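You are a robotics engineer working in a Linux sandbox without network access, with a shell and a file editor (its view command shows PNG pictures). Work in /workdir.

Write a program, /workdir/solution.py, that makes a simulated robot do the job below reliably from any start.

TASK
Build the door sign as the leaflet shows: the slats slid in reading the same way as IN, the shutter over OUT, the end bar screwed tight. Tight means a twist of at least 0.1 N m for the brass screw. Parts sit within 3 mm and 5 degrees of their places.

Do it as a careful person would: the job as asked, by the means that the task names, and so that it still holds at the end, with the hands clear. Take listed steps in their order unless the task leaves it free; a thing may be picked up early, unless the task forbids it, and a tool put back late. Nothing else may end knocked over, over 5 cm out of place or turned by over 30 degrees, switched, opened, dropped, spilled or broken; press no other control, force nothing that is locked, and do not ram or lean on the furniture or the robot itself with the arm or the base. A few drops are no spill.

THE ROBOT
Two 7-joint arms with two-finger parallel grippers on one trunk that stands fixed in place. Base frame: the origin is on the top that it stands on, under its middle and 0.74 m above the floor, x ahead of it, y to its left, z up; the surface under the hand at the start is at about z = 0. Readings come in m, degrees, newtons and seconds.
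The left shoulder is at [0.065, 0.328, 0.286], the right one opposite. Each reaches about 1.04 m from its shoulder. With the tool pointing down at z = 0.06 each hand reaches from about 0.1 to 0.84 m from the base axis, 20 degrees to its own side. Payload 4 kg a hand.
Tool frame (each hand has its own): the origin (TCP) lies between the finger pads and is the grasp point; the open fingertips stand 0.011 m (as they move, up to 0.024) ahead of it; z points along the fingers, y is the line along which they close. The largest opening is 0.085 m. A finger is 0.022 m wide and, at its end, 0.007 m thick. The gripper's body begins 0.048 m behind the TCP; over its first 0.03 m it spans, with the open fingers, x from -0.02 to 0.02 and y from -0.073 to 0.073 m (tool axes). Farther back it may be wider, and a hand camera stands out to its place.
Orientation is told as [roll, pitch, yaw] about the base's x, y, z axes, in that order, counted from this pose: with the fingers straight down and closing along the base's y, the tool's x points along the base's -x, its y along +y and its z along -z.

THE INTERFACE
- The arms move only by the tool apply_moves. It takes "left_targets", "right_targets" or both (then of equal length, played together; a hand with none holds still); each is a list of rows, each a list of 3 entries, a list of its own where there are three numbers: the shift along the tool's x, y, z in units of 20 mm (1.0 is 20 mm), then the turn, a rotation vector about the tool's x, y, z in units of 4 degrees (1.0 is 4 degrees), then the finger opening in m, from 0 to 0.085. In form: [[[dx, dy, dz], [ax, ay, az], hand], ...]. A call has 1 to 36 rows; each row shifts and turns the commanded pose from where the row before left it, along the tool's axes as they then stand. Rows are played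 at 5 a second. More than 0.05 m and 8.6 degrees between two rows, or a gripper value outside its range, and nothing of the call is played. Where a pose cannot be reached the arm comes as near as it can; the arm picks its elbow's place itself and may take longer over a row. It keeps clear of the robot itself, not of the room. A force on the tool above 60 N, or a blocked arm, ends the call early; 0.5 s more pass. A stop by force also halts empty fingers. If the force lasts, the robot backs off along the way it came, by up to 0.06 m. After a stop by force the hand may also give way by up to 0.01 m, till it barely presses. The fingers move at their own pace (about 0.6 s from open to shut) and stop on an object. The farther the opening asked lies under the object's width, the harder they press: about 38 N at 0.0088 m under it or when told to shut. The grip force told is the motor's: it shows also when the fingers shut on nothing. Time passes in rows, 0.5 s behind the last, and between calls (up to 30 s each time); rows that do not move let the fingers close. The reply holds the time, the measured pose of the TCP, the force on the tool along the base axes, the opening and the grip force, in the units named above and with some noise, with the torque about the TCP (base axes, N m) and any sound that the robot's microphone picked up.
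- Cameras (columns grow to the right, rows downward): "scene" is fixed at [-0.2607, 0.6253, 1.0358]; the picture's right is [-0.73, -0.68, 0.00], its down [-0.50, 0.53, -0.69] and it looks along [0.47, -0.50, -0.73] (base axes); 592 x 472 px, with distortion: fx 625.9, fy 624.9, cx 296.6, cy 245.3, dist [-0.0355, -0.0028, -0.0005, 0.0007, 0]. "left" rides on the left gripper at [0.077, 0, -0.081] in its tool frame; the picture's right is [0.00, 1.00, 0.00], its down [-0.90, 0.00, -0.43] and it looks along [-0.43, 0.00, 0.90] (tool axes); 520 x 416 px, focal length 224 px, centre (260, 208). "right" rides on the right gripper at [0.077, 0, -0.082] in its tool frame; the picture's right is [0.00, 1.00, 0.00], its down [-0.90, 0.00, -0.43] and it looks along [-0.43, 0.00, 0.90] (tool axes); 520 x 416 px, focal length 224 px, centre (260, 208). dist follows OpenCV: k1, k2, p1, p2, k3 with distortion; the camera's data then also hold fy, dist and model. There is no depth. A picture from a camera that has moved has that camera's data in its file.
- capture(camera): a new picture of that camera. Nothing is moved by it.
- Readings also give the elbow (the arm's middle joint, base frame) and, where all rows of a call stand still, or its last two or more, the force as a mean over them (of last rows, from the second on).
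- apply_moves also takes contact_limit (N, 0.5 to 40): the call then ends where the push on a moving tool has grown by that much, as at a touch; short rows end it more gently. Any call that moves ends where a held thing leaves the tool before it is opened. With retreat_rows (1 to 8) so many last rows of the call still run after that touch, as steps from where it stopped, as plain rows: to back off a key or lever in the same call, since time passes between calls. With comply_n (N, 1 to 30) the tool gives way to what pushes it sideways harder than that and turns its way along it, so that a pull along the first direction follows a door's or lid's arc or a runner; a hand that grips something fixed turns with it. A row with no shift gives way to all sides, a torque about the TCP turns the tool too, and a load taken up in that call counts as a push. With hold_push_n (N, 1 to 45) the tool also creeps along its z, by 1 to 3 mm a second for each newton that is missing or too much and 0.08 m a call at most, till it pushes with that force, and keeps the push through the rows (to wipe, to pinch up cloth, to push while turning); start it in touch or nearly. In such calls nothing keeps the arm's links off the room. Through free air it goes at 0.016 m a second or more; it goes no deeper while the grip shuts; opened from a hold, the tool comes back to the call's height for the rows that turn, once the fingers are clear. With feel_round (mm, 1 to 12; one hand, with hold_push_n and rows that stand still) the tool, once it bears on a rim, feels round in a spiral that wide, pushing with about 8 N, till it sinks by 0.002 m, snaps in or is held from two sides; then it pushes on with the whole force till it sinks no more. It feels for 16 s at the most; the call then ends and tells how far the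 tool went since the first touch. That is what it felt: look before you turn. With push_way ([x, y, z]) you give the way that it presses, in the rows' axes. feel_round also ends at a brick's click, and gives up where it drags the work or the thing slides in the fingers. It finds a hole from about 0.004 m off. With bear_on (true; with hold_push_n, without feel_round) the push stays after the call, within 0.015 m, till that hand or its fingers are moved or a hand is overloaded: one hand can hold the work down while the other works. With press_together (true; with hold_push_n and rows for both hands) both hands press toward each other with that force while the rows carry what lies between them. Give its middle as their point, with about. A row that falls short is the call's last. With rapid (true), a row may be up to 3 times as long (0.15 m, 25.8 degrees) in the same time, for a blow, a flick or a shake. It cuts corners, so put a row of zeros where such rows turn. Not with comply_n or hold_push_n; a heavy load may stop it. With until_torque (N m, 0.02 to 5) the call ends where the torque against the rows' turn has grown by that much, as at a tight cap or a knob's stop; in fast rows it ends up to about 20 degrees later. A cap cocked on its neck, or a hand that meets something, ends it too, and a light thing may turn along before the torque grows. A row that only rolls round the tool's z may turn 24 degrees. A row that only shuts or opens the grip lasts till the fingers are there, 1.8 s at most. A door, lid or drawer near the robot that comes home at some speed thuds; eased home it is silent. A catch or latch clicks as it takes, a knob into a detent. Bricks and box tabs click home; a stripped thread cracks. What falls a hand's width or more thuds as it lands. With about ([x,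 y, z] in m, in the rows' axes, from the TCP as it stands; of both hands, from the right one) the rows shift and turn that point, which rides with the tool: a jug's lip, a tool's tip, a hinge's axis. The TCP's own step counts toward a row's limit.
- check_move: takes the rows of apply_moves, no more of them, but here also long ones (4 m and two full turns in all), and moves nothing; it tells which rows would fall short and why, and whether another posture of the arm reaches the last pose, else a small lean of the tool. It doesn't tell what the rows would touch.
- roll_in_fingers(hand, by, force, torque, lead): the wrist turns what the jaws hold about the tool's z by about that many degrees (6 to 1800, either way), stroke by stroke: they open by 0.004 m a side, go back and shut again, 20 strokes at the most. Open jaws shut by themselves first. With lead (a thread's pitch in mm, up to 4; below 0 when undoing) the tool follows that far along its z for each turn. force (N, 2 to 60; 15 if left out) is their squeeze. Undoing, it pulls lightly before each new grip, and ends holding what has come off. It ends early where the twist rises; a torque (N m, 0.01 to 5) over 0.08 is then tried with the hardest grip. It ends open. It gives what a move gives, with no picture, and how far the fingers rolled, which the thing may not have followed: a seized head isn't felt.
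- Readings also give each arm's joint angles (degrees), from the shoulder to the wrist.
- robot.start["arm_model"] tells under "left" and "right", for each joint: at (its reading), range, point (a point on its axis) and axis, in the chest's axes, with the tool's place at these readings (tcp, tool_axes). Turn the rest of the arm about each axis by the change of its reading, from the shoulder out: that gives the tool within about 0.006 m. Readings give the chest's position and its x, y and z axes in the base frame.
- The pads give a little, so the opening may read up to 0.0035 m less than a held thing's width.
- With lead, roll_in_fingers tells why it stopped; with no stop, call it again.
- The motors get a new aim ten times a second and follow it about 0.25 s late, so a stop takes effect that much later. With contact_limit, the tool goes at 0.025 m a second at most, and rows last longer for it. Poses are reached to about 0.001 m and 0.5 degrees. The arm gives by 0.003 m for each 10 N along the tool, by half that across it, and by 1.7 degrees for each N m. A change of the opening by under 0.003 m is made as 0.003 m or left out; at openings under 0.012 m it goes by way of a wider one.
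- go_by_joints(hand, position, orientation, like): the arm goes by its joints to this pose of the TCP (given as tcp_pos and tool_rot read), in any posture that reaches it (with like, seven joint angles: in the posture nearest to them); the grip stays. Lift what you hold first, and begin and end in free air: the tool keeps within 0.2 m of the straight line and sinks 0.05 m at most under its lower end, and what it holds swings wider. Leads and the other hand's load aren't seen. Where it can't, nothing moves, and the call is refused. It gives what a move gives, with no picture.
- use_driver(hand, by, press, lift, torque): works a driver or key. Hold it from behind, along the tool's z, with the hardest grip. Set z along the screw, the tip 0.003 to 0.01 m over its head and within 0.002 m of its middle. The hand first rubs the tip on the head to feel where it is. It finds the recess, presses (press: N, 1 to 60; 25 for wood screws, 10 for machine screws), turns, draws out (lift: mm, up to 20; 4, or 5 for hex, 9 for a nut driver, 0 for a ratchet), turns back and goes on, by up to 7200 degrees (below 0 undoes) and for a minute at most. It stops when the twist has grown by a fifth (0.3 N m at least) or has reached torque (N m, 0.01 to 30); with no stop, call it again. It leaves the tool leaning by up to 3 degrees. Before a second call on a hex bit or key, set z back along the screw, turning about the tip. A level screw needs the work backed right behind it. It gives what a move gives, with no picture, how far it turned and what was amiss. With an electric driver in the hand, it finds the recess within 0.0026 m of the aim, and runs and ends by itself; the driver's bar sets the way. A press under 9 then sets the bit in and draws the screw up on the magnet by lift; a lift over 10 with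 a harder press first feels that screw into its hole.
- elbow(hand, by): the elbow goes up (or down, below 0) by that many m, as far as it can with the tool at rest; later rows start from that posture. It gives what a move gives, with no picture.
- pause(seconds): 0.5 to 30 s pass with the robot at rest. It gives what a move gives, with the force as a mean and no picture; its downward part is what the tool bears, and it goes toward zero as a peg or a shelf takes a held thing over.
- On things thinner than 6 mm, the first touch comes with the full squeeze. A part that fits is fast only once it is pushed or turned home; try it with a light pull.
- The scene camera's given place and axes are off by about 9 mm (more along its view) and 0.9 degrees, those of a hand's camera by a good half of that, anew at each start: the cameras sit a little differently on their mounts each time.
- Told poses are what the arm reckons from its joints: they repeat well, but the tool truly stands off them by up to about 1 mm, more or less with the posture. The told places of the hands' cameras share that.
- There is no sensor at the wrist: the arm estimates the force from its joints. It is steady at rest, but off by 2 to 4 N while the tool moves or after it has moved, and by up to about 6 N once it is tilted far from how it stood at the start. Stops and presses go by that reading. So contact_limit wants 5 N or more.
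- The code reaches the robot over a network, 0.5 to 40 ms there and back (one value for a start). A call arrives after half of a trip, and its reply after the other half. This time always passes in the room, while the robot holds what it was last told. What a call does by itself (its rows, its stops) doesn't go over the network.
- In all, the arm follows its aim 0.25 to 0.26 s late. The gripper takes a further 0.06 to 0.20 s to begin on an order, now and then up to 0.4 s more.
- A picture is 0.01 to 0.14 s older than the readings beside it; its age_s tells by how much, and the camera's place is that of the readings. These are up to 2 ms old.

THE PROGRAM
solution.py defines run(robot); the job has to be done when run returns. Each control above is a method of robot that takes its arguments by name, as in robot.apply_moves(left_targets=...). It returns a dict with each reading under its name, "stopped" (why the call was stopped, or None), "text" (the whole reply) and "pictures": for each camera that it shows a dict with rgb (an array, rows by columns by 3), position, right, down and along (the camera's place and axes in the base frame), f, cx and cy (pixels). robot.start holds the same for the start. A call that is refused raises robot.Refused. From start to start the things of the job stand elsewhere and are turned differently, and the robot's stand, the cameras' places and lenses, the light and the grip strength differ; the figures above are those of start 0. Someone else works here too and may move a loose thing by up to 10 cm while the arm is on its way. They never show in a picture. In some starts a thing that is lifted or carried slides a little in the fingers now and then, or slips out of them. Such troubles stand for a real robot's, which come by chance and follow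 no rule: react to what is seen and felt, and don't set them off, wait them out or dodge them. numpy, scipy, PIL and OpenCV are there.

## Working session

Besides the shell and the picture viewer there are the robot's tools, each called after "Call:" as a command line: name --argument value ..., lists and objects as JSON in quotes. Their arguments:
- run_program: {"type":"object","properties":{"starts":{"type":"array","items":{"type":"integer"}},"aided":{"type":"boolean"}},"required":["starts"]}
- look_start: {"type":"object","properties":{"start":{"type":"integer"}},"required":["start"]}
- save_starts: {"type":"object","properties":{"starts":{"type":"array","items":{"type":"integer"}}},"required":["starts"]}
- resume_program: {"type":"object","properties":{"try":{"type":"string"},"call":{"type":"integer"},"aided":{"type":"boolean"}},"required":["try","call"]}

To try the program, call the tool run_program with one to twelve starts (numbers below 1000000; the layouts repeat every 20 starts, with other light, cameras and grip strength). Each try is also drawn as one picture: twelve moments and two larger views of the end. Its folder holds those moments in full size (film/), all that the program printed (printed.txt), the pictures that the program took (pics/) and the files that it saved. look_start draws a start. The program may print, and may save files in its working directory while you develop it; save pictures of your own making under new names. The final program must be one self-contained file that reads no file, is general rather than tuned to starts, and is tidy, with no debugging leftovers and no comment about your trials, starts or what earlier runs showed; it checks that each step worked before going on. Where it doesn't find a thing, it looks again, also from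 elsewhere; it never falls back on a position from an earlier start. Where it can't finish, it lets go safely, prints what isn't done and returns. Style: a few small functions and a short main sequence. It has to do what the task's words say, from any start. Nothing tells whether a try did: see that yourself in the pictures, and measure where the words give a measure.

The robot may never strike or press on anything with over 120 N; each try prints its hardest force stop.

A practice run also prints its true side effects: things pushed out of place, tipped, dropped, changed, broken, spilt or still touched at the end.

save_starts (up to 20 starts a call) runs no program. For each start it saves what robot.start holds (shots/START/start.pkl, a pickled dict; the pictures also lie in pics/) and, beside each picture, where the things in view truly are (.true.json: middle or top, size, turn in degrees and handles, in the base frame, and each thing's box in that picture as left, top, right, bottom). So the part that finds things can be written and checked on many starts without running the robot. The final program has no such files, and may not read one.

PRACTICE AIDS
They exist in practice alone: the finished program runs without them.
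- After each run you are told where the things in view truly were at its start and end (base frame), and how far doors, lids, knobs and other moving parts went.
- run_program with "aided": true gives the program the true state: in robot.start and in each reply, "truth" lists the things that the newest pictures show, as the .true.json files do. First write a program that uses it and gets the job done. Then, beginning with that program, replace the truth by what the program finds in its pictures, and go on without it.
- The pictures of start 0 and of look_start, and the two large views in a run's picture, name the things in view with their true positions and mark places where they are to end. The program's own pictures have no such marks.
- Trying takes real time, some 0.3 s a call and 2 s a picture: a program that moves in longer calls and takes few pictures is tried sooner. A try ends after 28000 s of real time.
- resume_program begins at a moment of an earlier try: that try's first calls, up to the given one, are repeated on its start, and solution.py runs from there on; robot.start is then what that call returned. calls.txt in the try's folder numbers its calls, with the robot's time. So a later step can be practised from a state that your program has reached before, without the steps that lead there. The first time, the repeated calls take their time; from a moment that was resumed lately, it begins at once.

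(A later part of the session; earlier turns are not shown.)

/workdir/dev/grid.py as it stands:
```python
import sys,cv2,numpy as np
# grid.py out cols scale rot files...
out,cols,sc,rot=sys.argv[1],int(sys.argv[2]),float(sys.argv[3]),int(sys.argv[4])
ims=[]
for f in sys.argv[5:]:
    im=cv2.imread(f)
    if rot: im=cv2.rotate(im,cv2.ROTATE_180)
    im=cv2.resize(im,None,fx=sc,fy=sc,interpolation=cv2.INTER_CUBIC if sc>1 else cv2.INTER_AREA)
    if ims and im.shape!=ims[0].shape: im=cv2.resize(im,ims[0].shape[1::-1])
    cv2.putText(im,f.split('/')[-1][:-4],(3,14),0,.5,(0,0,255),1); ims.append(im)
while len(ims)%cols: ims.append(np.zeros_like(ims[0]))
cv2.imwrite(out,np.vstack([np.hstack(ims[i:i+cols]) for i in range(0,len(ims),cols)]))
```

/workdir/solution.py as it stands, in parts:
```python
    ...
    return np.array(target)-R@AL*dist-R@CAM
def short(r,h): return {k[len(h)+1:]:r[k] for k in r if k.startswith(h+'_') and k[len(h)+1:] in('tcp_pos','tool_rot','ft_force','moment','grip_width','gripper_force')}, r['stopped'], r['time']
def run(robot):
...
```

```bash
cd /workdir; grep -v "^right go" runs/005_start0/printed.txt | cut -c1-900 | sed "s/'tool_rot'//;s/'tcp_pos'//;s/'ft_force'/F/;s/'moment'/M/;s/'grip_width'/w/;s/'gripper_force'/g/" | awk 'NR<16 || NR>37'
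```

```text
left go [0.36 0.45 0.33] err [0.3 0.2 0.4] 0.1 F [1.3, -2.7, 0.4] w 0.0853 q [98.9, -48.5, 62.1, 101.4, 42.7, 102.2, 143.6] t 1.7
free ({: [0.3005, -0.2994, 0.0395], : [-0.1, -0.1, -89.7], F: [0.2, 0.1, 0.8], M: [0.08, 0.07, -0.05], w: 0.0853, g: 0.0}, None, 7.2)
STOP stopped in row 18 (right hand): the force on the tool changed by as much as was asked; the commanded pose now lies on the row's line, as far along as the tool got
0.085 ({: [0.3012, -0.2997, 0.0106], : [0.0, 0.0, -89.7], F: [-0.9, -0.1, 1.4], M: [0.08, 0.02, 0.04], w: 0.0853, g: 0.2}, "stopped in row 18 (right hand): the force on the tool changed by as much as was asked; the commanded pose now lies on the row's line, as far along as the tool got", 11.2)
  rest ({: [0.3013, -0.2997, 0.0107], : [0.0, 0.0, -89.7], F: [-1.1, -0.3, 1.0], M: [0.07, 0.01, 0.04], w: 0.0853, g: 0.1}, None, 12.7)
  push 2mm ({: [0.3013, -0.2997, 0.0106], : [0.0, 0.0, -89.7], F: [-1.3, -0.2, 6.1], M: [0.06, 0.03, 0.04], w: 0.0853, g: 0.5}, None, 14.1)
  push 2mm ({: [0.3014, -0.2997, 0.0105], : [0.0, 0.0, -89.7], F: [-1.8, -0.4, 12.3], M: [0.09, 0.07, 0.03], w: 0.0856, g: 1.5}, None, 15.4)
  zero ({: [0.3014, -0.2997, 0.0105], : [0.0, 0.0, -89.7], F: [-1.7, -0.4, 12.2], M: [0.09, 0.07, 0.03], w: 0.0856, g: 0.6}, None, 16.5)
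  zero ({: [0.3014, -0.2997, 0.0105], : [0.0, 0.0, -89.7], F: [-1.8, -0.4, 12.3], M: [0.07, 0.06, 0.04], w: 0.0856, g: 1.5}, None, 17.6)
  back 2mm ({: [0.3014, -0.2997, 0.0105], : [0.0, 0.0, -89.7], F: [-1.6, -0.2, 6.7], M: [0.08, 0.02, 0.04], w: 0.0856, g: 0.6}, None, 18.9)
  back 2mm ({: [0.3013, -0.2997, 0.0107], : [-0.1, 0.0, -89.7], F: [-1.1, -0.2, 0.9], M: [0.08, 0.01, 0.04], w: 0.0853, g: 0.3}, None, 20.2)
  back 2mm ({: [0.3013, -0.3, 0.0125], : [0.3, 0.3, -90.1], F: [-0.4, -0.8, 0.1], M: [0.12, -0.04, 0.03], w: 0.0853, g: 0.1}, None, 21.5)
free ({: [0.2997, -0.3005, 0.0404], : [-0.1, -0.1, -90.1], F: [-0.3, 0.5, -0.8], M: [-0.11, -0.06, -0.04], w: 0.0452, g: 0.0}, None, 24.3)
STOP stopped in row 12 (right hand): the force on the tool changed by as much as was asked; the commanded pose now lies on the row's line, as far along as the tool got
0.045 ({: [0.2997, -0.2994, 0.0219], : [-0.1, -0.1, -90.1], F: [-0.5, 0.6, 0.6], M: [-0.02, -0.09, -0.07], w: 0.0452, g: 0.0}, "stopped in row 12 (right hand): the force on the tool changed by as much as was asked; the commanded pose now lies on the row's line, as far along as the tool got", 27.3)
  rest ({: [0.3003, -0.3001, 0.0242], : [-0.2, -0.1, -90.1], F: [0.2, 0.0, 0.5], M: [-0.05, 0.12, 0.03], w: 0.0104, g: 0.4}, None, 60.3)
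  push 2mm ({: [0.3003, -0.3001, 0.0242], : [0.0, -0.1, -90.2], F: [0.5, -2.3, 5.9], M: [-0.05, 0.09, 0.01], w: 0.0099, g: 0.1}, None, 61.6)
  push 2mm ({: [0.3004, -0.3001, 0.0241], : [-0.1, -0.1, -90.2], F: [-1.0, -0.3, 12.1], M: [-0.01, 0.12, 0.01], w: 0.0099, g: 0.0}, None, 62.9)
  zero ({: [0.3004, -0.3001, 0.0241], : [-0.1, -0.1, -90.2], F: [-1.0, -0.3, 12.2], M: [-0.02, 0.11, 0.01], w: 0.0099, g: 0.1}, None, 64.1)
  zero ({: [0.3004, -0.3001, 0.0241], : [-0.1, -0.1, -90.2], F: [-1.0, -0.5, 12.1], M: [-0.01, 0.11, 0.03], w: 0.0099, g: 0.1}, None, 65.2)
  back 2mm ({: [0.3003, -0.3001, 0.0242], : [0.0, -0.1, -90.2], F: [0.5, -2.3, 6.1], M: [-0.06, 0.09, 0.02], w: 0.0099, g: 0.1}, None, 66.5)
  back 2mm ({: [0.3003, -0.3, 0.0242], : [-0.2, -0.1, -90.1], F: [-0.2, -0.3, -0.2], M: [0.01, 0.03, 0.01], w: 0.0099, g: 0.1}, None, 67.8)
  back 2mm ({: [0.2997, -0.2998, 0.0259], : [-0.2, -0.1, -90.1], F: [0.4, -0.1, -1.0], M: [-0.1, 0.11, 0.05], w: 0.0104, g: 0.0}, None, 69.1)
free ({: [0.2998, -0.2997, 0.0401], : [0.2, 0.3, -90.1], F: [-0.5, 0.0, -0.5], M: [-0.03, -0.06, -0.18], w: 0.0, g: 28.1}, None, 71.8)
STOP stopped in row 11 (right hand): the force on the tool changed by as much as was asked; the commanded pose now lies on the row's line, as far along as the tool got
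0 ({: [0.3003, -0.2999, 0.0239], : [0.2, 0.2, -90.1], F: [-0.1, 0.0, 0.9], M: [0.13, 0.04, 0.02], w: 0.0, g: 28.5}, "stopped in row 11 (right hand): the force on the tool changed by as much as was asked; the commanded pose now lies on the row's line, as far along as the tool got", 74.6)
  rest ({: [0.3003, -0.2999, 0.024], : [0.2, 0.3, -90.1], F: [0.1, -0.2, 0.7], M: [0.14, 0.03, 0.02], w: 0.0, g: 28.6}, None, 76.1)
time: 76.1
left_tcp_pos: [0.3603, 0.4496, 0.3301]
left_tool_rot: [0.1, 0.0, -0.1]
left_ft_force: [1.4, -2.6, 0.3]
left_mean force: [1.33, -2.64, 0.35]
left_moment: [0.37, 0.03, -0.05]
left_grip_width: 0.0853
left_gripper_force: 0.1
left_joint angles: [99.0, -48.4, 62.1, 101.5, 42.7, 102.2, 143.5]
left_elbow: [0.1171, 0.6357, 0.5689]
right_tcp_pos: [0.3003, -0.2999, 0.024]
right_tool_rot: [0.2, 0.3, -90.1]
right_ft_force: [0.1, -0.2, 0.7]
right_mean force: [0.13, -0.11, 0.73]
right_moment: [0.14, 0.03, 0.02]
right_grip_width: 0.0
right_gripper_force: 28.6
right_joint angles: [4.4, 31.0, -2.9, 144.5, 16.1, 4.5, 67.0]
right_elbow: [0.276, -0.3191, 0.647]
chest position: [-0.0002, -0.0001, 0.2858]
chest axes: [[1.0, 0.0, 0.0], [0.0, 1.0, 0.0], [0.0, 0.0, 1.0]]
  push 2mm ({: [0.3003, -0.2999, 0.0239], : [0.2, 0.2, -90.1], F: [-0.4, 0.3, 6.1], M: [0.08, 0.06, 0.01], w: 0.0, g: 28.5}, None, 77.4)
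  push 2mm ({: [0.3003, -0.2999, 0.0238], : [0.2, 0.1, -90.1], F: [-0.9, 0.3, 12.3], M: [0.05, 0.07, 0.0], w: 0.0, g: 28.4}, None, 78.7)
  zero ({: [0.3003, -0.2999, 0.0238], : [0.2, 0.1, -90.1], F: [-0.9, 0.4, 12.4], M: [0.06, 0.08, 0.02], w: 0.0, g: 28.4}, None, 79.9)
  zero ({: [0.3003, -0.2999, 0.0238], : [0.2, 0.1, -90.1], F: [-0.9, 0.3, 12.3], M: [0.06, 0.08, 0.02], w: 0.0, g: 28.7}, None, 81.0)
  back 2mm ({: [0.3003, -0.2999, 0.0239], : [0.2, 0.2, -90.1], F: [-0.4, 0.1, 6.5], M: [0.08, 0.04, 0.01], w: 0.0, g: 28.4}, None, 82.3)
  back 2mm ({: [0.3003, -0.2999, 0.024], : [0.2, 0.3, -90.1], F: [0.3, -0.4, 0.5], M: [0.1, 0.04, 0.01], w: 0.0, g: 28.3}, None, 83.6)
  back 2mm ({: [0.3003, -0.2995, 0.026], : [0.2, 0.3, -90.1], F: [0.0, -0.4, -0.4], M: [0.08, 0.11, -0.02], w: 0.0, g: 28.4}, None, 84.9)
({: [0.2102, -0.0457, 0.0298], : [0.1, 0.0, -90.1], F: [0.1, -0.6, -1.0], M: [-0.02, 0.01, -0.07], w: 0.0, g: 28.7}, None, 91.5)
({: [0.2099, -0.0405, 0.0301], : [0.1, 0.0, -90.1], F: [0.4, -2.0, 0.3], M: [0.11, 0.21, 0.11], w: 0.0, g: 28.7}, None, 92.4)
({: [0.2095, -0.03, 0.0299], : [-0.2, 0.3, -90.1], F: [-0.7, -0.8, 0.2], M: [-0.09, -0.04, -0.05], w: 0.0, g: 28.8}, None, 93.5)
({: [0.2108, -0.0195, 0.0299], : [0.1, -0.2, -90.1], F: [-0.1, -1.7, 0.9], M: [0.1, 0.16, -0.1], w: 0.0, g: 28.7}, None, 94.6)
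({: [0.209, -0.0004, 0.0307], : [-0.2, 0.1, -89.6], F: [-0.3, -1.5, 0.4], M: [0.07, -0.05, -0.04], w: 0.0, g: 28.7}, None, 96.2)
({: [0.2102, 0.0307, 0.0297], : [0.1, 0.0, -90.2], F: [-0.1, -1.2, 1.0], M: [0.02, 0.04, -0.01], w: 0.0, g: 28.6}, None, 98.3)
{'stopped': None, 'text': 'right hand would fall short: row 2 (row 2: joint 4, 7 at its end (1 is at the shoulder); short by 0.003 m and 37.0 degrees; another posture of the arm reaches the last pose)', 'right hand would fall short': 'row 2 (row 2: joint 4, 7 at its end (1 is at the shoulder); short by 0.003 m and 37.0 degrees; another posture of the arm reaches the last pose)', 'truth': [{'name': 'door sign board', 'centre': [0.211, 0.157, 0.012], 'size': [0.23, 0.124, 0.024], 'yaw': -90.0, 'tilt': 0, 'foot_top_z': [0.0, 0.024]}, {'name': 'name slat', 'centre': [0.468, 0.16, 0.006], 'size': [0.159, 0.031, 0.011], 'yaw': -90.0, 'tilt': 0, 'foot_top_z': [0.0, 0.011]}, {'name': 'hours slat', 'centre': [0.373, 0.062, 0.006], 'size': [0.159, 0.031, 0.011], 'yaw': 118.0, 'tilt': 0, 'foot_top_z': [0.0, 0.011]}, {'name': 'shutter', 'centre': [0.34, -0.152, 0.011], 'size': [0.079, 0.031, 0.021],
```

```bash
cd /workdir
cat > dev/geo.py <<'E'
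import pickle,cv2,numpy as np
from scipy.optimize import least_squares
from scipy.spatial.transform import Rotation as Rot
P=pickle.load(open('runs/004_start0/look.pkl','rb'))
RC=Rot.from_euler('xyz',[-25.45,0,90],degrees=True).as_matrix()
def cam(p,c):
    t,R=p['tcp']; Rc=np.array([p['right'],p['down'],p['along']]).T; R=Rc@RC.T
    return t+R@(np.array([.077,0,-.082])+c[:3]), Rc@Rot.from_rotvec(c[3:6]).as_matrix()
G=dict(x0=-.115,x1=.115,W=.062,H=.016,xp0=.0612,xp1=.0788,yp=.0562,xr=.0602,xr0=-.1,zr=.0216,pitch=.036,rw=.0053,xg=-.02,xs0=-.106,xs1=-.1,zs=.024,ys=.059,
  sl=.0795,sw=.0125,sz=.011,fw=.0153,fz=.003,bl=.056,bw=.0083,bz=.016,ul=.0395,uz=.011)
def segs(name,g):
    g=type('g',(),g); S=[]
    def add(a,b,inn,ch,vis=None): S.append((np.array(a),np.array(b),np.array(inn,float),ch,vis))
    if name=='b':
        for k in(-1.5,-.5,.5,1.5):
            for s in(-1,1): add((-.095,k*g.pitch+s*g.rw,g.zr),(.05,k*g.pitch+s*g.rw,g.zr),(0,-s,0),'B','far')
            add((g.xr,k*g.pitch-.002,g.zr),(g.xr,k*g.pitch+.002,g.zr),(-1,0,0),'B','far')
        for s in(-1,1):
            add((.07,s*g.W,g.H),(.11,s*g.W,g.H),(0,-s,0),'W','far'); add((-.1,s*g.W,0),(.11,s*g.W,0),(0,-s,0),'W','near')
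            add((.064,s*g.yp,g.H),(.076,s*g.yp,g.H),(0,s,0),'R')
        add((g.x1,-.058,g.H),(g.x1,.058,g.H),(-1,0,0),'W','far'); add((g.x1,-.058,0),(g.x1,.058,0),(-1,0,0),'W','near')
        add((g.xp1,-.05,g.H),(g.xp1,.05,g.H),(1,0,0),'R')
        add((g.xp0,-.01,g.H),(g.xp0,.01,g.H),(-1,0,0),'R')
        add((g.xg,-.044,g.H),(g.xg,-.028,g.H),(-1,0,0),'RG')
        add((g.xs0,-.055,g.zs),(g.xs0,.055,g.zs),(1,0,0),'L','far'); add((g.xs1,-.055,g.zs),(g.xs1,.055,g.zs),(-1,0,0),'B')
    if name=='y':
        for s in(-1,1):
            add((-.065,s*g.fw,g.fz),(.065,s*g.fw,g.fz),(0,-s,0),'W','far'); add((-.065,s*g.fw,0),(.065,s*g.fw,0),(0,-s,0),'W','near')
            add((s*g.sl,-.009,g.sz),(s*g.sl,.009,g.sz),(-s,0,0),'W','far')
            add((-.065,s*g.sw,g.sz),(.065,s*g.sw,g.sz),(0,-s,0),'W2','vfar');add((-.065,s*g.sw,g.sz),(.065,s*g.sw,g.sz),(0,-s,0),'L','vnear')
    if name=='e':
        for s in(-1,1):
            add((-.05,s*g.bw,g.bz),(.05,s*g.bw,g.bz),(0,-s,0),'R'); add((s*g.bl,-.006,g.bz),(s*g.bl,.006,g.bz),(-s,0,0),'R')
    return S
def chan(im,ch):
    R,Gn,B=[im[...,i].astype('f4') for i in range(3)]
    return dict(B=B,R=R,L=(R+Gn+B)/3,W=255*np.clip((R-B)/(R+B+20),-.15,.25),W2=255*np.clip((R-B)/(R+B+20),-.15,.25),RG=R-Gn)[ch]
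use=[('b_top','b'),('b_top2','b'),('b_mouth','b'),('b_mouth2','b'),('b_mouth3','b'),('y_top','y'),('y_side','y'),('y_end','y'),('e_top','e'),('e_side','e'),('s_side','e'),('s_end','b')]
keys=list(G); off=dict(b=6,y=9,e=12)
v=np.r_[-.0027,-.0015,-.0035,np.radians([.79,0,-.1]),.2097,.083,np.radians(-87.8),.373,.062,np.radians(118),.478,-.025,np.radians(97),[G[k] for k in keys]]
def proj(v,n,o,X):
    x,y,a=v[off[o]:off[o]+3]; Rb=Rot.from_euler('z',a).as_matrix(); c,R=cam(P[n],v); q=(X@Rb.T+[x,y,0]-c)@R
    return q[:,:2]/q[:,2:]*224.2+[259.5,207.5], (c-[x,y,0])@Rb
v[:3]=RC@np.array([-1.47,-2.75,-3.28])*1e-3
v0=v.copy()
for it,rng in enumerate((6,4,3,2,2)):
    obs=[]
    for n,o in use:
        im=P[n]['rgb']; dark=cv2.dilate(cv2.morphologyEx((im.max(2)<60).astype('u1'),cv2.MORPH_OPEN,np.ones((7,7))),np.ones((21,21)))
        for i,(a,b,inn,ch,vis) in enumerate(segs(o,dict(zip(keys,v[15:])))):
            t=np.linspace(0,1,max(3,int(np.linalg.norm(b-a)/.004)))[:,None]; X=a+(b-a)*t
            uv,c=proj(v,n,o,X); d=(c-X[0])@inn/(c-X[0])[2]
            if vis=='far' and not(-.02<d<(.3 if o=='y' and abs(inn[1]) else 9)) or vis=='near' and d>-.3 or vis=='vfar' and d<.6 or vis=='vnear' and d>-.5: continue
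            tg=uv[-1]-uv[0]; nn=np.array([-tg[1],tg[0]])/np.linalg.norm(tg); nn*=np.sign(nn@(proj(v,n,o,X+inn*1e-3)[0]-uv)[0])
            s=np.arange(-rng-1,rng+1.1,.25); m=(uv[:,None]+s[:,None]*nn).astype('f4')
            pr=cv2.remap(cv2.GaussianBlur(chan(im,ch),(0,0),.6),m[...,0],m[...,1],cv2.INTER_CUBIC); g=pr[:,8:]-pr[:,:-8]; k=g.argmax(1)
            ok=(g.max(1)>12)&(k>0)&(k<g.shape[1]-1)&(uv>8).all(1)&(uv<[512,408]).all(1)
            ok&=dark[np.clip(uv[:,1].astype(int),0,415),np.clip(uv[:,0].astype(int),0,519)]==0
            if ok.any(): obs.append((n,o,i,t[ok],nn,(uv@nn+s[4:-4][k])[ok]))
    def res(v):
        g=dict(zip(keys,v[15:])); S={o:segs(o,g) for o in off}
        return np.concatenate([proj(v,n,o,S[o][i][0]+(S[o][i][1]-S[o][i][0])*t)[0]@nn-m for n,o,i,t,nn,m in obs]+[(v-v0)[15:]*300,[(g['x1']-.115)*1e4]])
    s=least_squares(res,v,x_scale=1e-3,loss='soft_l1',f_scale=.3,max_nfev=8); v=s.x
    print(it,len(s.fun),np.median(abs(s.fun)))
print(np.round(v[:3]*1e3,2),np.round(np.degrees(v[3:6]),2),v[6:15]); print(dict(zip(keys,np.round(v[15:]*1e3,2).tolist())))
np.save('dev/v1.npy',v)
E
python3 dev/geo.py
```

```text
0 1623 0.19946336044068858
1 1617 0.16080152347757348
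2 1627 0.21412983777636896
3 1614 0.21997889984875485
4 1613 0.2327420740637649
[ 4.15 -1.53 -1.14] [ 0.62 -0.03  0.03] [ 0.20983527  0.08335242 -1.53535148  0.37302869  0.06155125  2.0553702
  0.47771873 -0.02466126  1.68875241]
{'x0': -115.0, 'x1': 115.0, 'W': 61.84, 'H': 16.08, 'xp0': 61.18, 'xp1': 78.8, 'yp': 56.03, 'xr': 60.12, 'xr0': -100.0, 'zr': 21.83, 'pitch': 35.74, 'rw': 5.25, 'xg': -20.14, 'xs0': -105.26, 'xs1': -99.29, 'zs': 23.61, 'ys': 59.0, 'sl': 79.25, 'sw': 12.78, 'sz': 11.62, 'fw': 15.36, 'fz': 7.79, 'bl': 55.37, 'bw': 8.54, 'bz': 15.62, 'ul': 39.5, 'uz': 11.0}
```

```bash
cd /workdir
cat > dev/arm0.py <<'E'
import numpy as np, cv2, pickle
from scipy.spatial.transform import Rotation as Rot
R0=np.diag([-1.,1.,-1.])
def rpy(r,p,y): return Rot.from_euler('xyz',[r,p,y],degrees=True).as_matrix()@R0
def tip(w): return .0106+.057*(np.cos(np.arcsin(.65-(.0425-w/2)/.057))-.76)
class Arm:
    def __init__(s,robot,h):
        s.r=robot; s.h=h; s.last=robot.start; s.w=min(.085,s.get('grip_width')); s.p,s.R=s.pose()
    def get(s,k): return s.last[s.h+'_'+k]
    def pose(s): return np.array(s.get('tcp_pos'),float), rpy(*s.get('tool_rot'))
    def show(s,tag=''):
        p,R=s.pose(); print(tag,s.h[0],np.round(p*1e3,1),'err',np.round((p-s.p)*1e3,1),np.round(np.degrees(Rot.from_matrix(R@s.R.T).as_rotvec()),1),'F',s.get('ft_force'),'M',s.get('moment'),'w',s.get('grip_width'),s.get('gripper_force'),'q',np.round(s.get('joint angles')).astype(int),'t',s.last['time'],(s.last['stopped'] or '')[:70],[v for k,v in s.last.items() if 'sound' in k or 'heard' in k])
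    def go(s,p=None,R=None,w=None,step=.04,ang=8,still=0,tag='',**kw):
        p=s.p if p is None else np.array(p,float); R=s.R if R is None else R; s.w=s.w if w is None else w
        rv=Rot.from_matrix(s.R.T@R).as_rotvec(); n=max(1,int(np.ceil(max(np.linalg.norm(p-s.p)/step,np.degrees(np.linalg.norm(rv))/ang))))
        rows=[];Q=s.R
        for i in range(n):
            rows.append([(Q.T@(p-s.p)/n/.02).tolist(),(np.degrees(rv)/n/4).tolist(),s.w]); Q=Q@Rot.from_rotvec(rv/n).as_matrix()
        rows+=[[[0,0,0],[0,0,0],s.w]]*still
        s.p,s.R=p,R
        for i in range(0,len(rows),36):
            s.last=s.r.apply_moves(**{s.h+'_targets':rows[i:i+36]},**kw)
            if s.last['stopped']: break
        s.show(tag)
        if s.last['stopped'] or np.linalg.norm(s.pose()[0]-p)>.008 or 'hold_push_n' in kw: s.p,s.R=s.pose()
    def by(s,d,**kw): s.go(s.p+np.array(d),**kw)
    def cap(s,c=None):
        s.last=s.r.capture(camera=c or s.h); return s.last['pictures'][c or s.h]
    def truth(s,*names):
        for t in s.last.get('truth',[]):
            if any(n in t['name'] for n in names): print('   TRUE',{k:v for k,v in t.items() if k not in('size','box')})
def frame(x,y,a):
    a=np.radians(a); return lambda u,v,z: np.array([x+u*np.cos(a)-v*np.sin(a),y+u*np.sin(a)+v*np.cos(a),z])
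E
cat dev/arm0.py > solution.py; cat >> solution.py <<'E'
def slide(a,B,yaw,S,syaw,track,half,back,gyaw):
    """gyaw: tool yaw relative to the part's"""
    tp=tip(.025); g=-half+back
    R=rpy(0,0,syaw+gyaw)
    a.go(S(g,0,.1),R,w=.045); a.go(S(g,0,tp+.0042),step=.02); a.go(w=0,tag='shut'); a.by([0,0,.05],step=.02); a.cap()
    R=rpy(0,0,yaw+gyaw)
    for k in (.33,.66): pass
    a.go(B(.064+back,track,.07),R); a.go(B(.064+back,track,tp+.0042+.019),step=.02); a.cap(); a.truth('slat','board','shutter')
    a.by([0,0,-.0027],tag='down')
    for x in (.056,.045,.03,.075-back):
        a.go(B(x+back,track,a.p[2]),step=.003,tag='in %.3f'%x)
    a.cap(); a.truth('slat','board','shutter')
    a.go(w=.034,tag='open'); a.by([0,0,.03]); 
    x=.075-back+2*half
    a.go(B(x+.018,track,a.p[2]),w=0); a.go(B(x+.018,track,.024+.0185),step=.015); a.cap(); a.truth('slat','board','shutter')
def run(robot):
    l=Arm(robot,'left'); a=Arm(robot,'right')
    l.go([.30,.5,.33],rpy(0,0,60))
    yaw=-87.97; B=frame(.2098,.0833,yaw)
    slide(a,B,yaw,frame(.468,.16,-90),-90,.03575,.0793,.052,0)
    for x in (.16,.12,.08,.0592+.011-.001): a.go(B(x,.03575,a.p[2]),step=.006,tag='push')
    a.by([0,-.005,0]); a.by([0,0,.06]); a.cap(); a.truth('slat','board')
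E
```

```text
(no output)
```

Call:
run_program --starts '[0]' --aided true

```text
start 0: the program ran to its end; ended at 30 s after 27 calls; force stops 0; side effects: none; picture: runs/006_start0/film.png
truly, at the start (base frame, m): door sign board middle [0.21, 0.083, 0.012], turned -88.0 degrees; name slat middle [0.468, 0.16, 0.006], turned -90.0 degrees; hours slat middle [0.373, 0.062, 0.006], turned 118.0 degrees; shutter middle [0.34, -0.152, 0.011], turned 117.0 degrees; end bar middle [0.478, -0.025, 0.008], turned 7.0 degrees; brass screw middle [0.382, 0.208, 0.004], turned 147.0 degrees; screw holder middle [0.418, -0.135, 0.009], turned -90.0 degrees; leaflet middle [0.632, 0.07, 0.133], turned -90.0 degrees; cross screwdriver middle [0.218, 0.29, 0.015], turned -156.0 degrees; letter c middle [0.441, 0.401, 0.008], turned -104.0 degrees; mug middle [0.65, -0.31, 0.048], turned 130.0 degrees; letter e middle [0.433, 0.48, 0.008], turned -84.0 degrees; letter i middle [0.441, 0.56, 0.008], turned -110.0 degrees
truly, at the end (base frame, m): door sign board middle [0.208, 0.113, 0.012], turned -88.0 degrees; name slat middle [0.245, 0.106, 0.022], turned -88.0 degrees; hours slat middle [0.373, 0.062, 0.006], turned 118.0 degrees; shutter middle [0.34, -0.152, 0.011], turned 117.0 degrees; end bar middle [0.478, -0.025, 0.008], turned 7.0 degrees; brass screw middle [0.382, 0.209, 0.004], turned 86.0 degrees; screw holder middle [0.418, -0.135, 0.009], turned -90.0 degrees; cross screwdriver middle [0.218, 0.29, 0.015], turned -156.0 degrees; letter e middle [0.433, 0.48, 0.008], turned -84.0 degrees; letter i middle [0.441, 0.56, 0.008], turned -110.0 degrees; letter c middle [0.441, 0.401, 0.008], turned -104.0 degrees; name board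 middle [0.298, 0.68, 0.013], turned -90.0 degrees; letter a middle [0.433, 0.64, 0.008], turned -80.0 degrees; leaflet middle [0.632, 0.07, 0.133], turned -90.0 degrees; letter m middle [0.441, 0.72, 0.008], turned -95.0 degrees
t 18.8  []
 r [248.    9.7  74.7] err [-0.2  0.1  0.4] [ 0.1 -0.2 -0. ] F [0.1, 0.1, -0.1] M [0.13, 0.11, 0.03] w 0.0339 0.1 q [ 54  31  -9 116   9  33  23] t 19.6  []
 r [ 252.3 -114.9   74.1] err [-0.3  0.  -0.2] [ 0.3 -0.2 -0. ] F [0.7, -0.5, 0.5] M [0.08, 0.16, 0.07] w 0.0 30.8 q [ 40  24 -10 134  10  23  33] t 20.9  []
 r [ 252.5 -115.    42.7] err [-0.1 -0.1  0.2] [ 0.1 -0.1 -0. ] F [-0.9, 0.3, -0.4] M [-0.11, -0.03, 0.04] w 0.0 30.1 q [ 42  29  -7 135  13  16  31] t 22.0  []
   TRUE {'name': 'door sign board', 'centre': [0.208, 0.113, 0.012], 'yaw': -88.0, 'tilt': 0, 'foot_top_z': [0.0, 0.024]}
   TRUE {'name': 'name slat', 'centre': [0.249, -0.018, 0.021], 'yaw': -88.0, 'tilt': 1, 'foot_top_z': [0.014, 0.028]}
   TRUE {'name': 'hours slat', 'centre': [0.373, 0.062, 0.006], 'yaw': 118.0, 'tilt': 0, 'foot_top_z': [0.0, 0.011]}
   TRUE {'name': 'shutter', 'centre': [0.34, -0.152, 0.011], 'yaw': 117.0, 'tilt': 0, 'foot_top_z': [0.0, 0.021]}
   TRUE {'name': 'name board', 'centre': [0.298, 0.68, 0.013], 'yaw': -90.0, 'tilt': 0, 'foot_top_z': [0.0, 0.025]}
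push r [251.8 -75.   41.7] err [ 0.6  0.3 -0.8] [ 0.1 -0.2 -0. ] F [0.0, -0.5, 0.2] M [0.12, -0.03, 0.0] w 0.0 30.3 q [ 47  31  -7 130  12  20  28] t 23.9  []
push r [249.8 -35.3  42.1] err [ 0.   0.1 -0.4] [ 0.1 -0.2 -0. ] F [0.4, -0.3, -0.4] M [0.0, 0.04, -0.05] w 0.0 30.8 q [ 52  33  -8 124  10  23  24] t 25.8  []
push r [248.4   4.8  42.3] err [ 0.   0.2 -0.2] [ 0.1 -0.2 -0. ] F [0.3, -0.7, 0.1] M [0.08, -0.06, -0.12] w 0.0 30.9 q [ 56  35  -6 118   8  27  24] t 27.8  []
push r [247.9  15.6  41.9] err [-0.1  0.2 -0.6] [ 0.1 -0.2 -0. ] F [0.7, 0.0, 0.7] M [-0.03, 0.09, 0.01] w 0.0 30.6 q [ 57  36  -6 116   8  28  23] t 28.7  []
 r [248.1  10.3  41.8] err [ 0.1 -0.1 -0.7] [ 0.1 -0.2 -0. ] F [0.4, 0.8, 1.0] M [-0.05, 0.22, 0.0] w 0.0 30.3 q [ 56  36  -6 117   8  28  23] t 29.4  []
 r [248.2  10.7 102.2] err [ 0.2  0.3 -0.3] [ 0.1  0.  -0. ] F [-1.0, 0.5, -0.4] M [-0.08, -0.11, -0.05] w 0.0 30.5 q [ 54  28  -9 114   7  38  25] t 30.4  []
   TRUE {'name': 'door sign board', 'centre': [0.208, 0.113, 0.012], 'yaw': -88.0, 'tilt': 0, 'foot_top_z': [0.0, 0.024]}
   TRUE {'name': 'name slat', 'centre': [0.245, 0.106, 0.022], 'yaw': -88.0, 'tilt': 0, 'foot_top_z': [0.016, 0.027]}
   TRUE {'name': 'hours slat', 'centre': [0.373, 0.062, 0.006], 'yaw': 118.0, 'tilt': 0, 'foot_top_z': [0.0, 0.011]}
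   TRUE {'name': 'name board', 'centre': [0.298, 0.68, 0.013], 'yaw': -90.0, 'tilt': 0, 'foot_top_z': [0.0, 0.025]}
```

```bash
cd /workdir; grep -v "name board\|hours slat\|'shutter'" runs/006_start0/printed.txt | head -22 | cut -c1-170; ls runs/006_start0/pics/*right.png; cd runs/006_start0/pics; python3 /workdir/dev/grid.py /workdir/pics/a.png 3 1.1 0 $(ls *right.png | tail -5)
```

```text
 l [299.6 500.8 330.5] err [-0.4  0.8  0.5] [-0.2  0.2  0.2] F [-0.2, -0.4, 0.9] M [0.12, -0.11, 0.02] w 0.0853 0.1 q [ 74 -39  64 105  34  94 106] t 2.2  []
 r [468.4 187.6  99.3] err [ 0.4  0.3 -0.7] [ 0.2 -0.  -0.1] F [0.6, -0.8, 0.5] M [0.03, 0.09, -0.08] w 0.0452 0.0 q [48 59 -8 49  8 72 35] t 5.3  []
 r [468.1 187.5  28.3] err [0.1 0.2 0.3] [ 0.1  0.  -0. ] F [-0.1, -0.3, 0.8] M [0.01, 0.09, 0.01] w 0.0452 0.1 q [48 64 -8 52  8 64 34] t 6.6  []
shut r [467.9 187.3  28. ] err [-0.1  0.  -0. ] [ 0.1  0.  -0. ] F [-0.1, -0.1, 0.6] M [0.0, 0.05, 0.0] w 0.0249 38.1 q [48 64 -8 52  8 64 34] t 7.8  []
 r [468.2 187.3  77.7] err [ 0.2  0.  -0.3] [0.1 0.1 0. ] F [-0.1, 0.6, -0.6] M [0.01, 0.08, -0.05] w 0.0249 37.6 q [48 60 -9 50  8 70 34] t 8.9  []
 r [248.9 -31.4  70.3] err [-0.7 -0.   0.3] [-0.   0.2 -0.1] F [0.2, -0.3, 0.3] M [0.08, 0.15, -0.03] w 0.0249 37.4 q [ 51  29  -9 122   9  29  26] t 11.0  []
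 r [249.7 -32.1  46.5] err [ 0.1 -0.7 -0.5] [-0.   0.3 -0.2] F [-0.1, 0.3, 0.9] M [0.05, 0.14, -0.15] w 0.0249 38.2 q [ 51  33  -8 123  10  25  25] t 11.9  []
   TRUE {'name': 'door sign board', 'centre': [0.21, 0.083, 0.012], 'yaw': -88.0, 'tilt': 0, 'foot_top_z': [0.0, 0.024]}
   TRUE {'name': 'name slat', 'centre': [0.251, -0.059, 0.023], 'yaw': -88.0, 'tilt': 2, 'foot_top_z': [0.015, 0.031]}
down r [250.  -31.3  44.4] err [0.4 0.1 0.1] [-0.   0.3 -0.2] F [-0.5, 0.5, 1.4] M [-0.09, 0.0, 0.07] w 0.0249 37.3 q [ 51  33  -8 123  10  25  25] t 12.7  []
in 0.056 r [249.1 -23.3  44.7] err [-0.3  0.1  0.4] [-0.2  0.2 -0.2] F [-0.4, -0.6, 1.1] M [-0.11, -0.14, -0.01] w 0.0249 37.7 q [ 52  33  -8 122  10  26  24] t 13.8  []
in 0.045 r [249.1 -13.3  44.5] err [ 0.1 -0.9  0.2] [-0.5  0.1 -0.2] F [1.2, -2.3, 0.5] M [-0.15, -0.15, -0.03] w 0.0249 37.6 q [ 54  34  -8 120  10  27  23] t 15.1  []
in 0.030 r [248.6   2.4  44.6] err [ 0.2 -0.2  0.3] [-0.4 -0.  -0.1] F [0.0, -1.3, 0.2] M [-0.44, -0.06, 0.04] w 0.0249 37.7 q [ 55  35  -8 118  10  28  22] t 16.8  []
in 0.023 r [248.3   9.   44.5] err [ 0.1 -0.6  0.2] [-0.4 -0.  -0.1] F [1.5, -1.5, -0.8] M [-0.29, 0.03, -0.02] w 0.0249 38.5 q [ 56  35  -8 117   9  29  22] t 17.9  []
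   TRUE {'name': 'door sign board', 'centre': [0.208, 0.113, 0.012], 'yaw': -88.0, 'tilt': 0, 'foot_top_z': [0.0, 0.024]}
   TRUE {'name': 'name slat', 'centre': [0.249, -0.018, 0.021], 'yaw': -88.0, 'tilt': 1, 'foot_top_z': [0.014, 0.028]}
open r [248.4   9.3  44. ] err [ 0.2 -0.3 -0.3] [ 0.1 -0.1 -0. ] F [0.6, -0.4, -1.2] M [-0.03, 0.2, 0.02] w 0.0339 0.1 q [ 55  35  -8 117  10  28  22] t 18.8  []
 r [248.    9.7  74.7] err [-0.2  0.1  0.4] [ 0.1 -0.2 -0. ] F [0.1, 0.1, -0.1] M [0.13, 0.11, 0.03] w 0.0339 0.1 q [ 54  31  -9 116   9  33  23] t 19.6  []
 r [ 252.3 -114.9   74.1] err [-0.3  0.  -0.2] [ 0.3 -0.2 -0. ] F [0.7, -0.5, 0.5] M [0.08, 0.16, 0.07] w 0.0 30.8 q [ 40  24 -10 134  10  23  33] t 20.9  []
 r [ 252.5 -115.    42.7] err [-0.1 -0.1  0.2] [ 0.1 -0.1 -0. ] F [-0.9, 0.3, -0.4] M [-0.11, -0.03, 0.04] w 0.0 30.1 q [ 42  29  -7 135  13  16  31] t 22.0  []
   TRUE {'name': 'door sign board', 'centre': [0.208, 0.113, 0.012], 'yaw': -88.0, 'tilt': 0, 'foot_top_z': [0.0, 0.024]}
   TRUE {'name': 'name slat', 'centre': [0.249, -0.018, 0.021], 'yaw': -88.0, 'tilt': 1, 'foot_top_z': [0.014, 0.028]}
runs/006_start0/pics/000_right.png
runs/006_start0/pics/007_right.png
runs/006_start0/pics/011_right.png
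runs/006_start0/pics/018_right.png
runs/006_start0/pics/024_right.png
runs/006_start0/pics/032_right.png
```

View /workdir/pics/a.png

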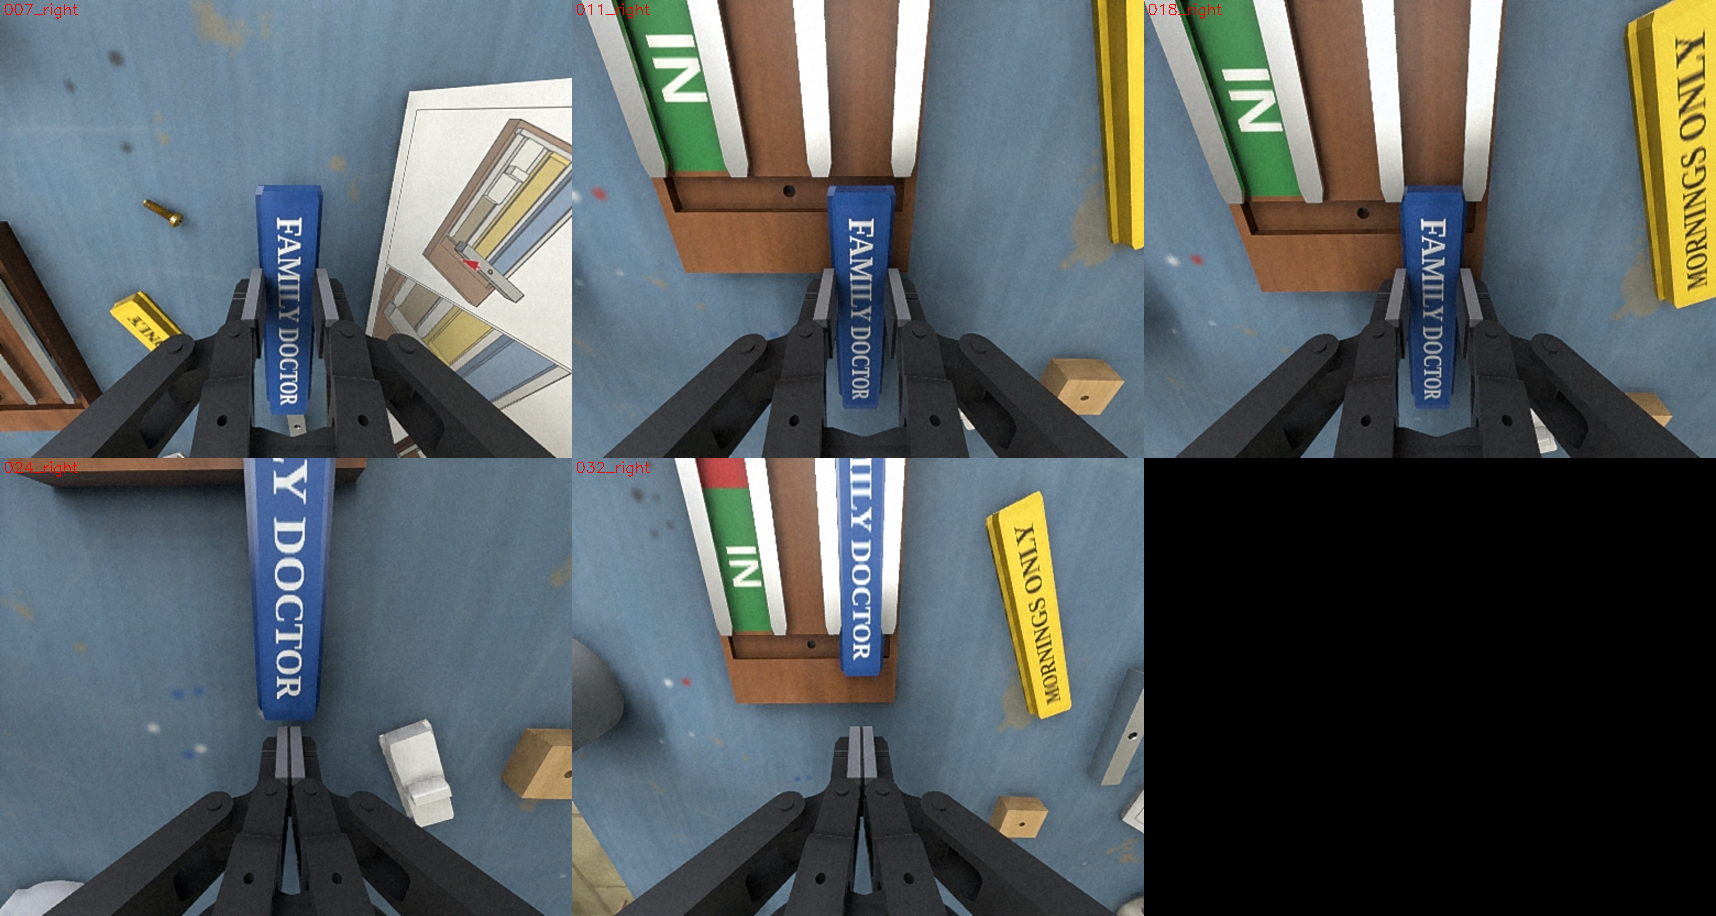

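```bash
cd /workdir; python3 - <<'E'
s=open('dev/arm0.py').read()
s=s.replace("R0=np.diag","import builtins\nLOG=open('log.txt','w')\ndef print(*a): builtins.print(*a,file=LOG,flush=True)\nR0=np.diag",1)
s=s.replace("if any(n in t['name'] for n in names): print('   TRUE',{k:v for k,v in t.items() if k not in('size','box')})","if t['name'] in names: print('   TRUE',*[v for k,v in t.items() if k not in('size','box')])\n    def thing(s,n): return [t for t in s.last['truth'] if t['name']==n][0]")
open('dev/arm0.py','w').write(s)
E
cat dev/arm0.py > solution.py; cat >> solution.py <<'E'
def run(robot):
    l=Arm(robot,'left'); a=Arm(robot,'right')
    l.go([.30,.5,.33],rpy(0,0,60))
    yaw=-87.97; bx,by=.2098,.0833; S=frame(.468,.16,-90); tp=tip(.025); R=rpy(0,0,-90); track=.03575
    a.go(S(0,0,.1),R,w=.045); a.go(S(0,0,tp+.0042),step=.02); a.go(w=0,tag='shut'); z0=a.pose()[0][2]; a.cap(); a.by([0,0,.05],step=.02)
    R=rpy(0,0,yaw); B=frame(bx,by,yaw)
    a.go(B(-.02,track,.07),R); a.go(B(-.02,track,z0+.026)); a.by([0,0,-.008],step=.001,contact_limit=8,tag='rails'); print('rail height',a.pose()[0][2]-z0); a.by([0,0,.01]); 
    a.go(B(.145,track,a.p[2])); a.cap(); a.truth('name slat','door sign board')
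    for dz,dy in ((.3,0),(0,0),(.7,0),(1.1,0),(1.6,0),(2.2,0),(-.5,0),(-1,0),(.4,1.5),(.4,-2.5)):
        t=a.thing('door sign board'); c=t['centre']
        if abs(c[1]-by)>.0015 or abs(c[0]-bx)>.0011 or abs(t['yaw']-yaw)>.9: bx,by,yaw=c[0],c[1],t['yaw']
        B=frame(bx,by,yaw); R=rpy(0,0,yaw)
        print('=====',dz,dy)
        a.go(B(.152,track+dy/1e3,z0+.016+dz/1e3),R); a.go(B(.145,track+dy/1e3,a.p[2]),step=.003)
        a.by([0,0,z0+.016+dz/1e3-a.pose()[0][2]]); print(' height',a.pose()[0][2]-z0-.016)
        a.go(B(.127,track+dy/1e3,a.p[2]),step=.002,tag='in'); print(' height',a.pose()[0][2]-z0-.016); a.truth('name slat','door sign board')
        a.go(B(.152,track+dy/1e3,a.p[2]),step=.004); a.truth('door sign board')
    a.cap()
E
```

```text
(no output)
```

Call:
run_program --starts '[0]' --aided true

```text
start 0: the program ran to its end; ended at 84 s after 63 calls; force stops 0; side effects: door name is still touched; picture: runs/007_start0/film.png
truly, at the start (base frame, m): door sign board middle [0.21, 0.083, 0.012], turned -88.0 degrees; name slat middle [0.468, 0.16, 0.006], turned -90.0 degrees; hours slat middle [0.373, 0.062, 0.006], turned 118.0 degrees; shutter middle [0.34, -0.152, 0.011], turned 117.0 degrees; end bar middle [0.478, -0.025, 0.008], turned 7.0 degrees; brass screw middle [0.382, 0.208, 0.004], turned 147.0 degrees; screw holder middle [0.418, -0.135, 0.009], turned -90.0 degrees; leaflet middle [0.632, 0.07, 0.133], turned -90.0 degrees; cross screwdriver middle [0.218, 0.29, 0.015], turned -156.0 degrees; letter c middle [0.441, 0.401, 0.008], turned -104.0 degrees; mug middle [0.65, -0.31, 0.048], turned 130.0 degrees; letter e middle [0.433, 0.48, 0.008], turned -84.0 degrees; letter i middle [0.441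, 0.56, 0.008], turned -110.0 degrees
truly, at the end (base frame, m): door sign board middle [0.199, 0.131, 0.012], turned -82.0 degrees; name slat middle [0.255, -0.025, 0.019], turned -82.0 degrees; hours slat middle [0.373, 0.062, 0.006], turned 118.0 degrees; shutter middle [0.34, -0.152, 0.011], turned 117.0 degrees; end bar middle [0.478, -0.025, 0.008], turned 7.0 degrees; brass screw middle [0.382, 0.209, 0.004], turned 86.0 degrees; screw holder middle [0.418, -0.135, 0.009], turned -90.0 degrees; cross screwdriver middle [0.218, 0.29, 0.015], turned -156.0 degrees; letter e middle [0.433, 0.48, 0.008], turned -84.0 degrees; letter i middle [0.441, 0.56, 0.008], turned -110.0 degrees; letter c middle [0.441, 0.401, 0.008], turned -104.0 degrees; name board middle [0.298, 0.68, 0.013], turned -90.0 degrees; letter a middle [0.433, 0.64, 0.008], turned -80.0 degrees; leaflet middle [0.632, 0.07, 0.133], turned -90.0 degrees; letter m middle [0.441, 0.72, 0.008], turned -95.0 degrees
```

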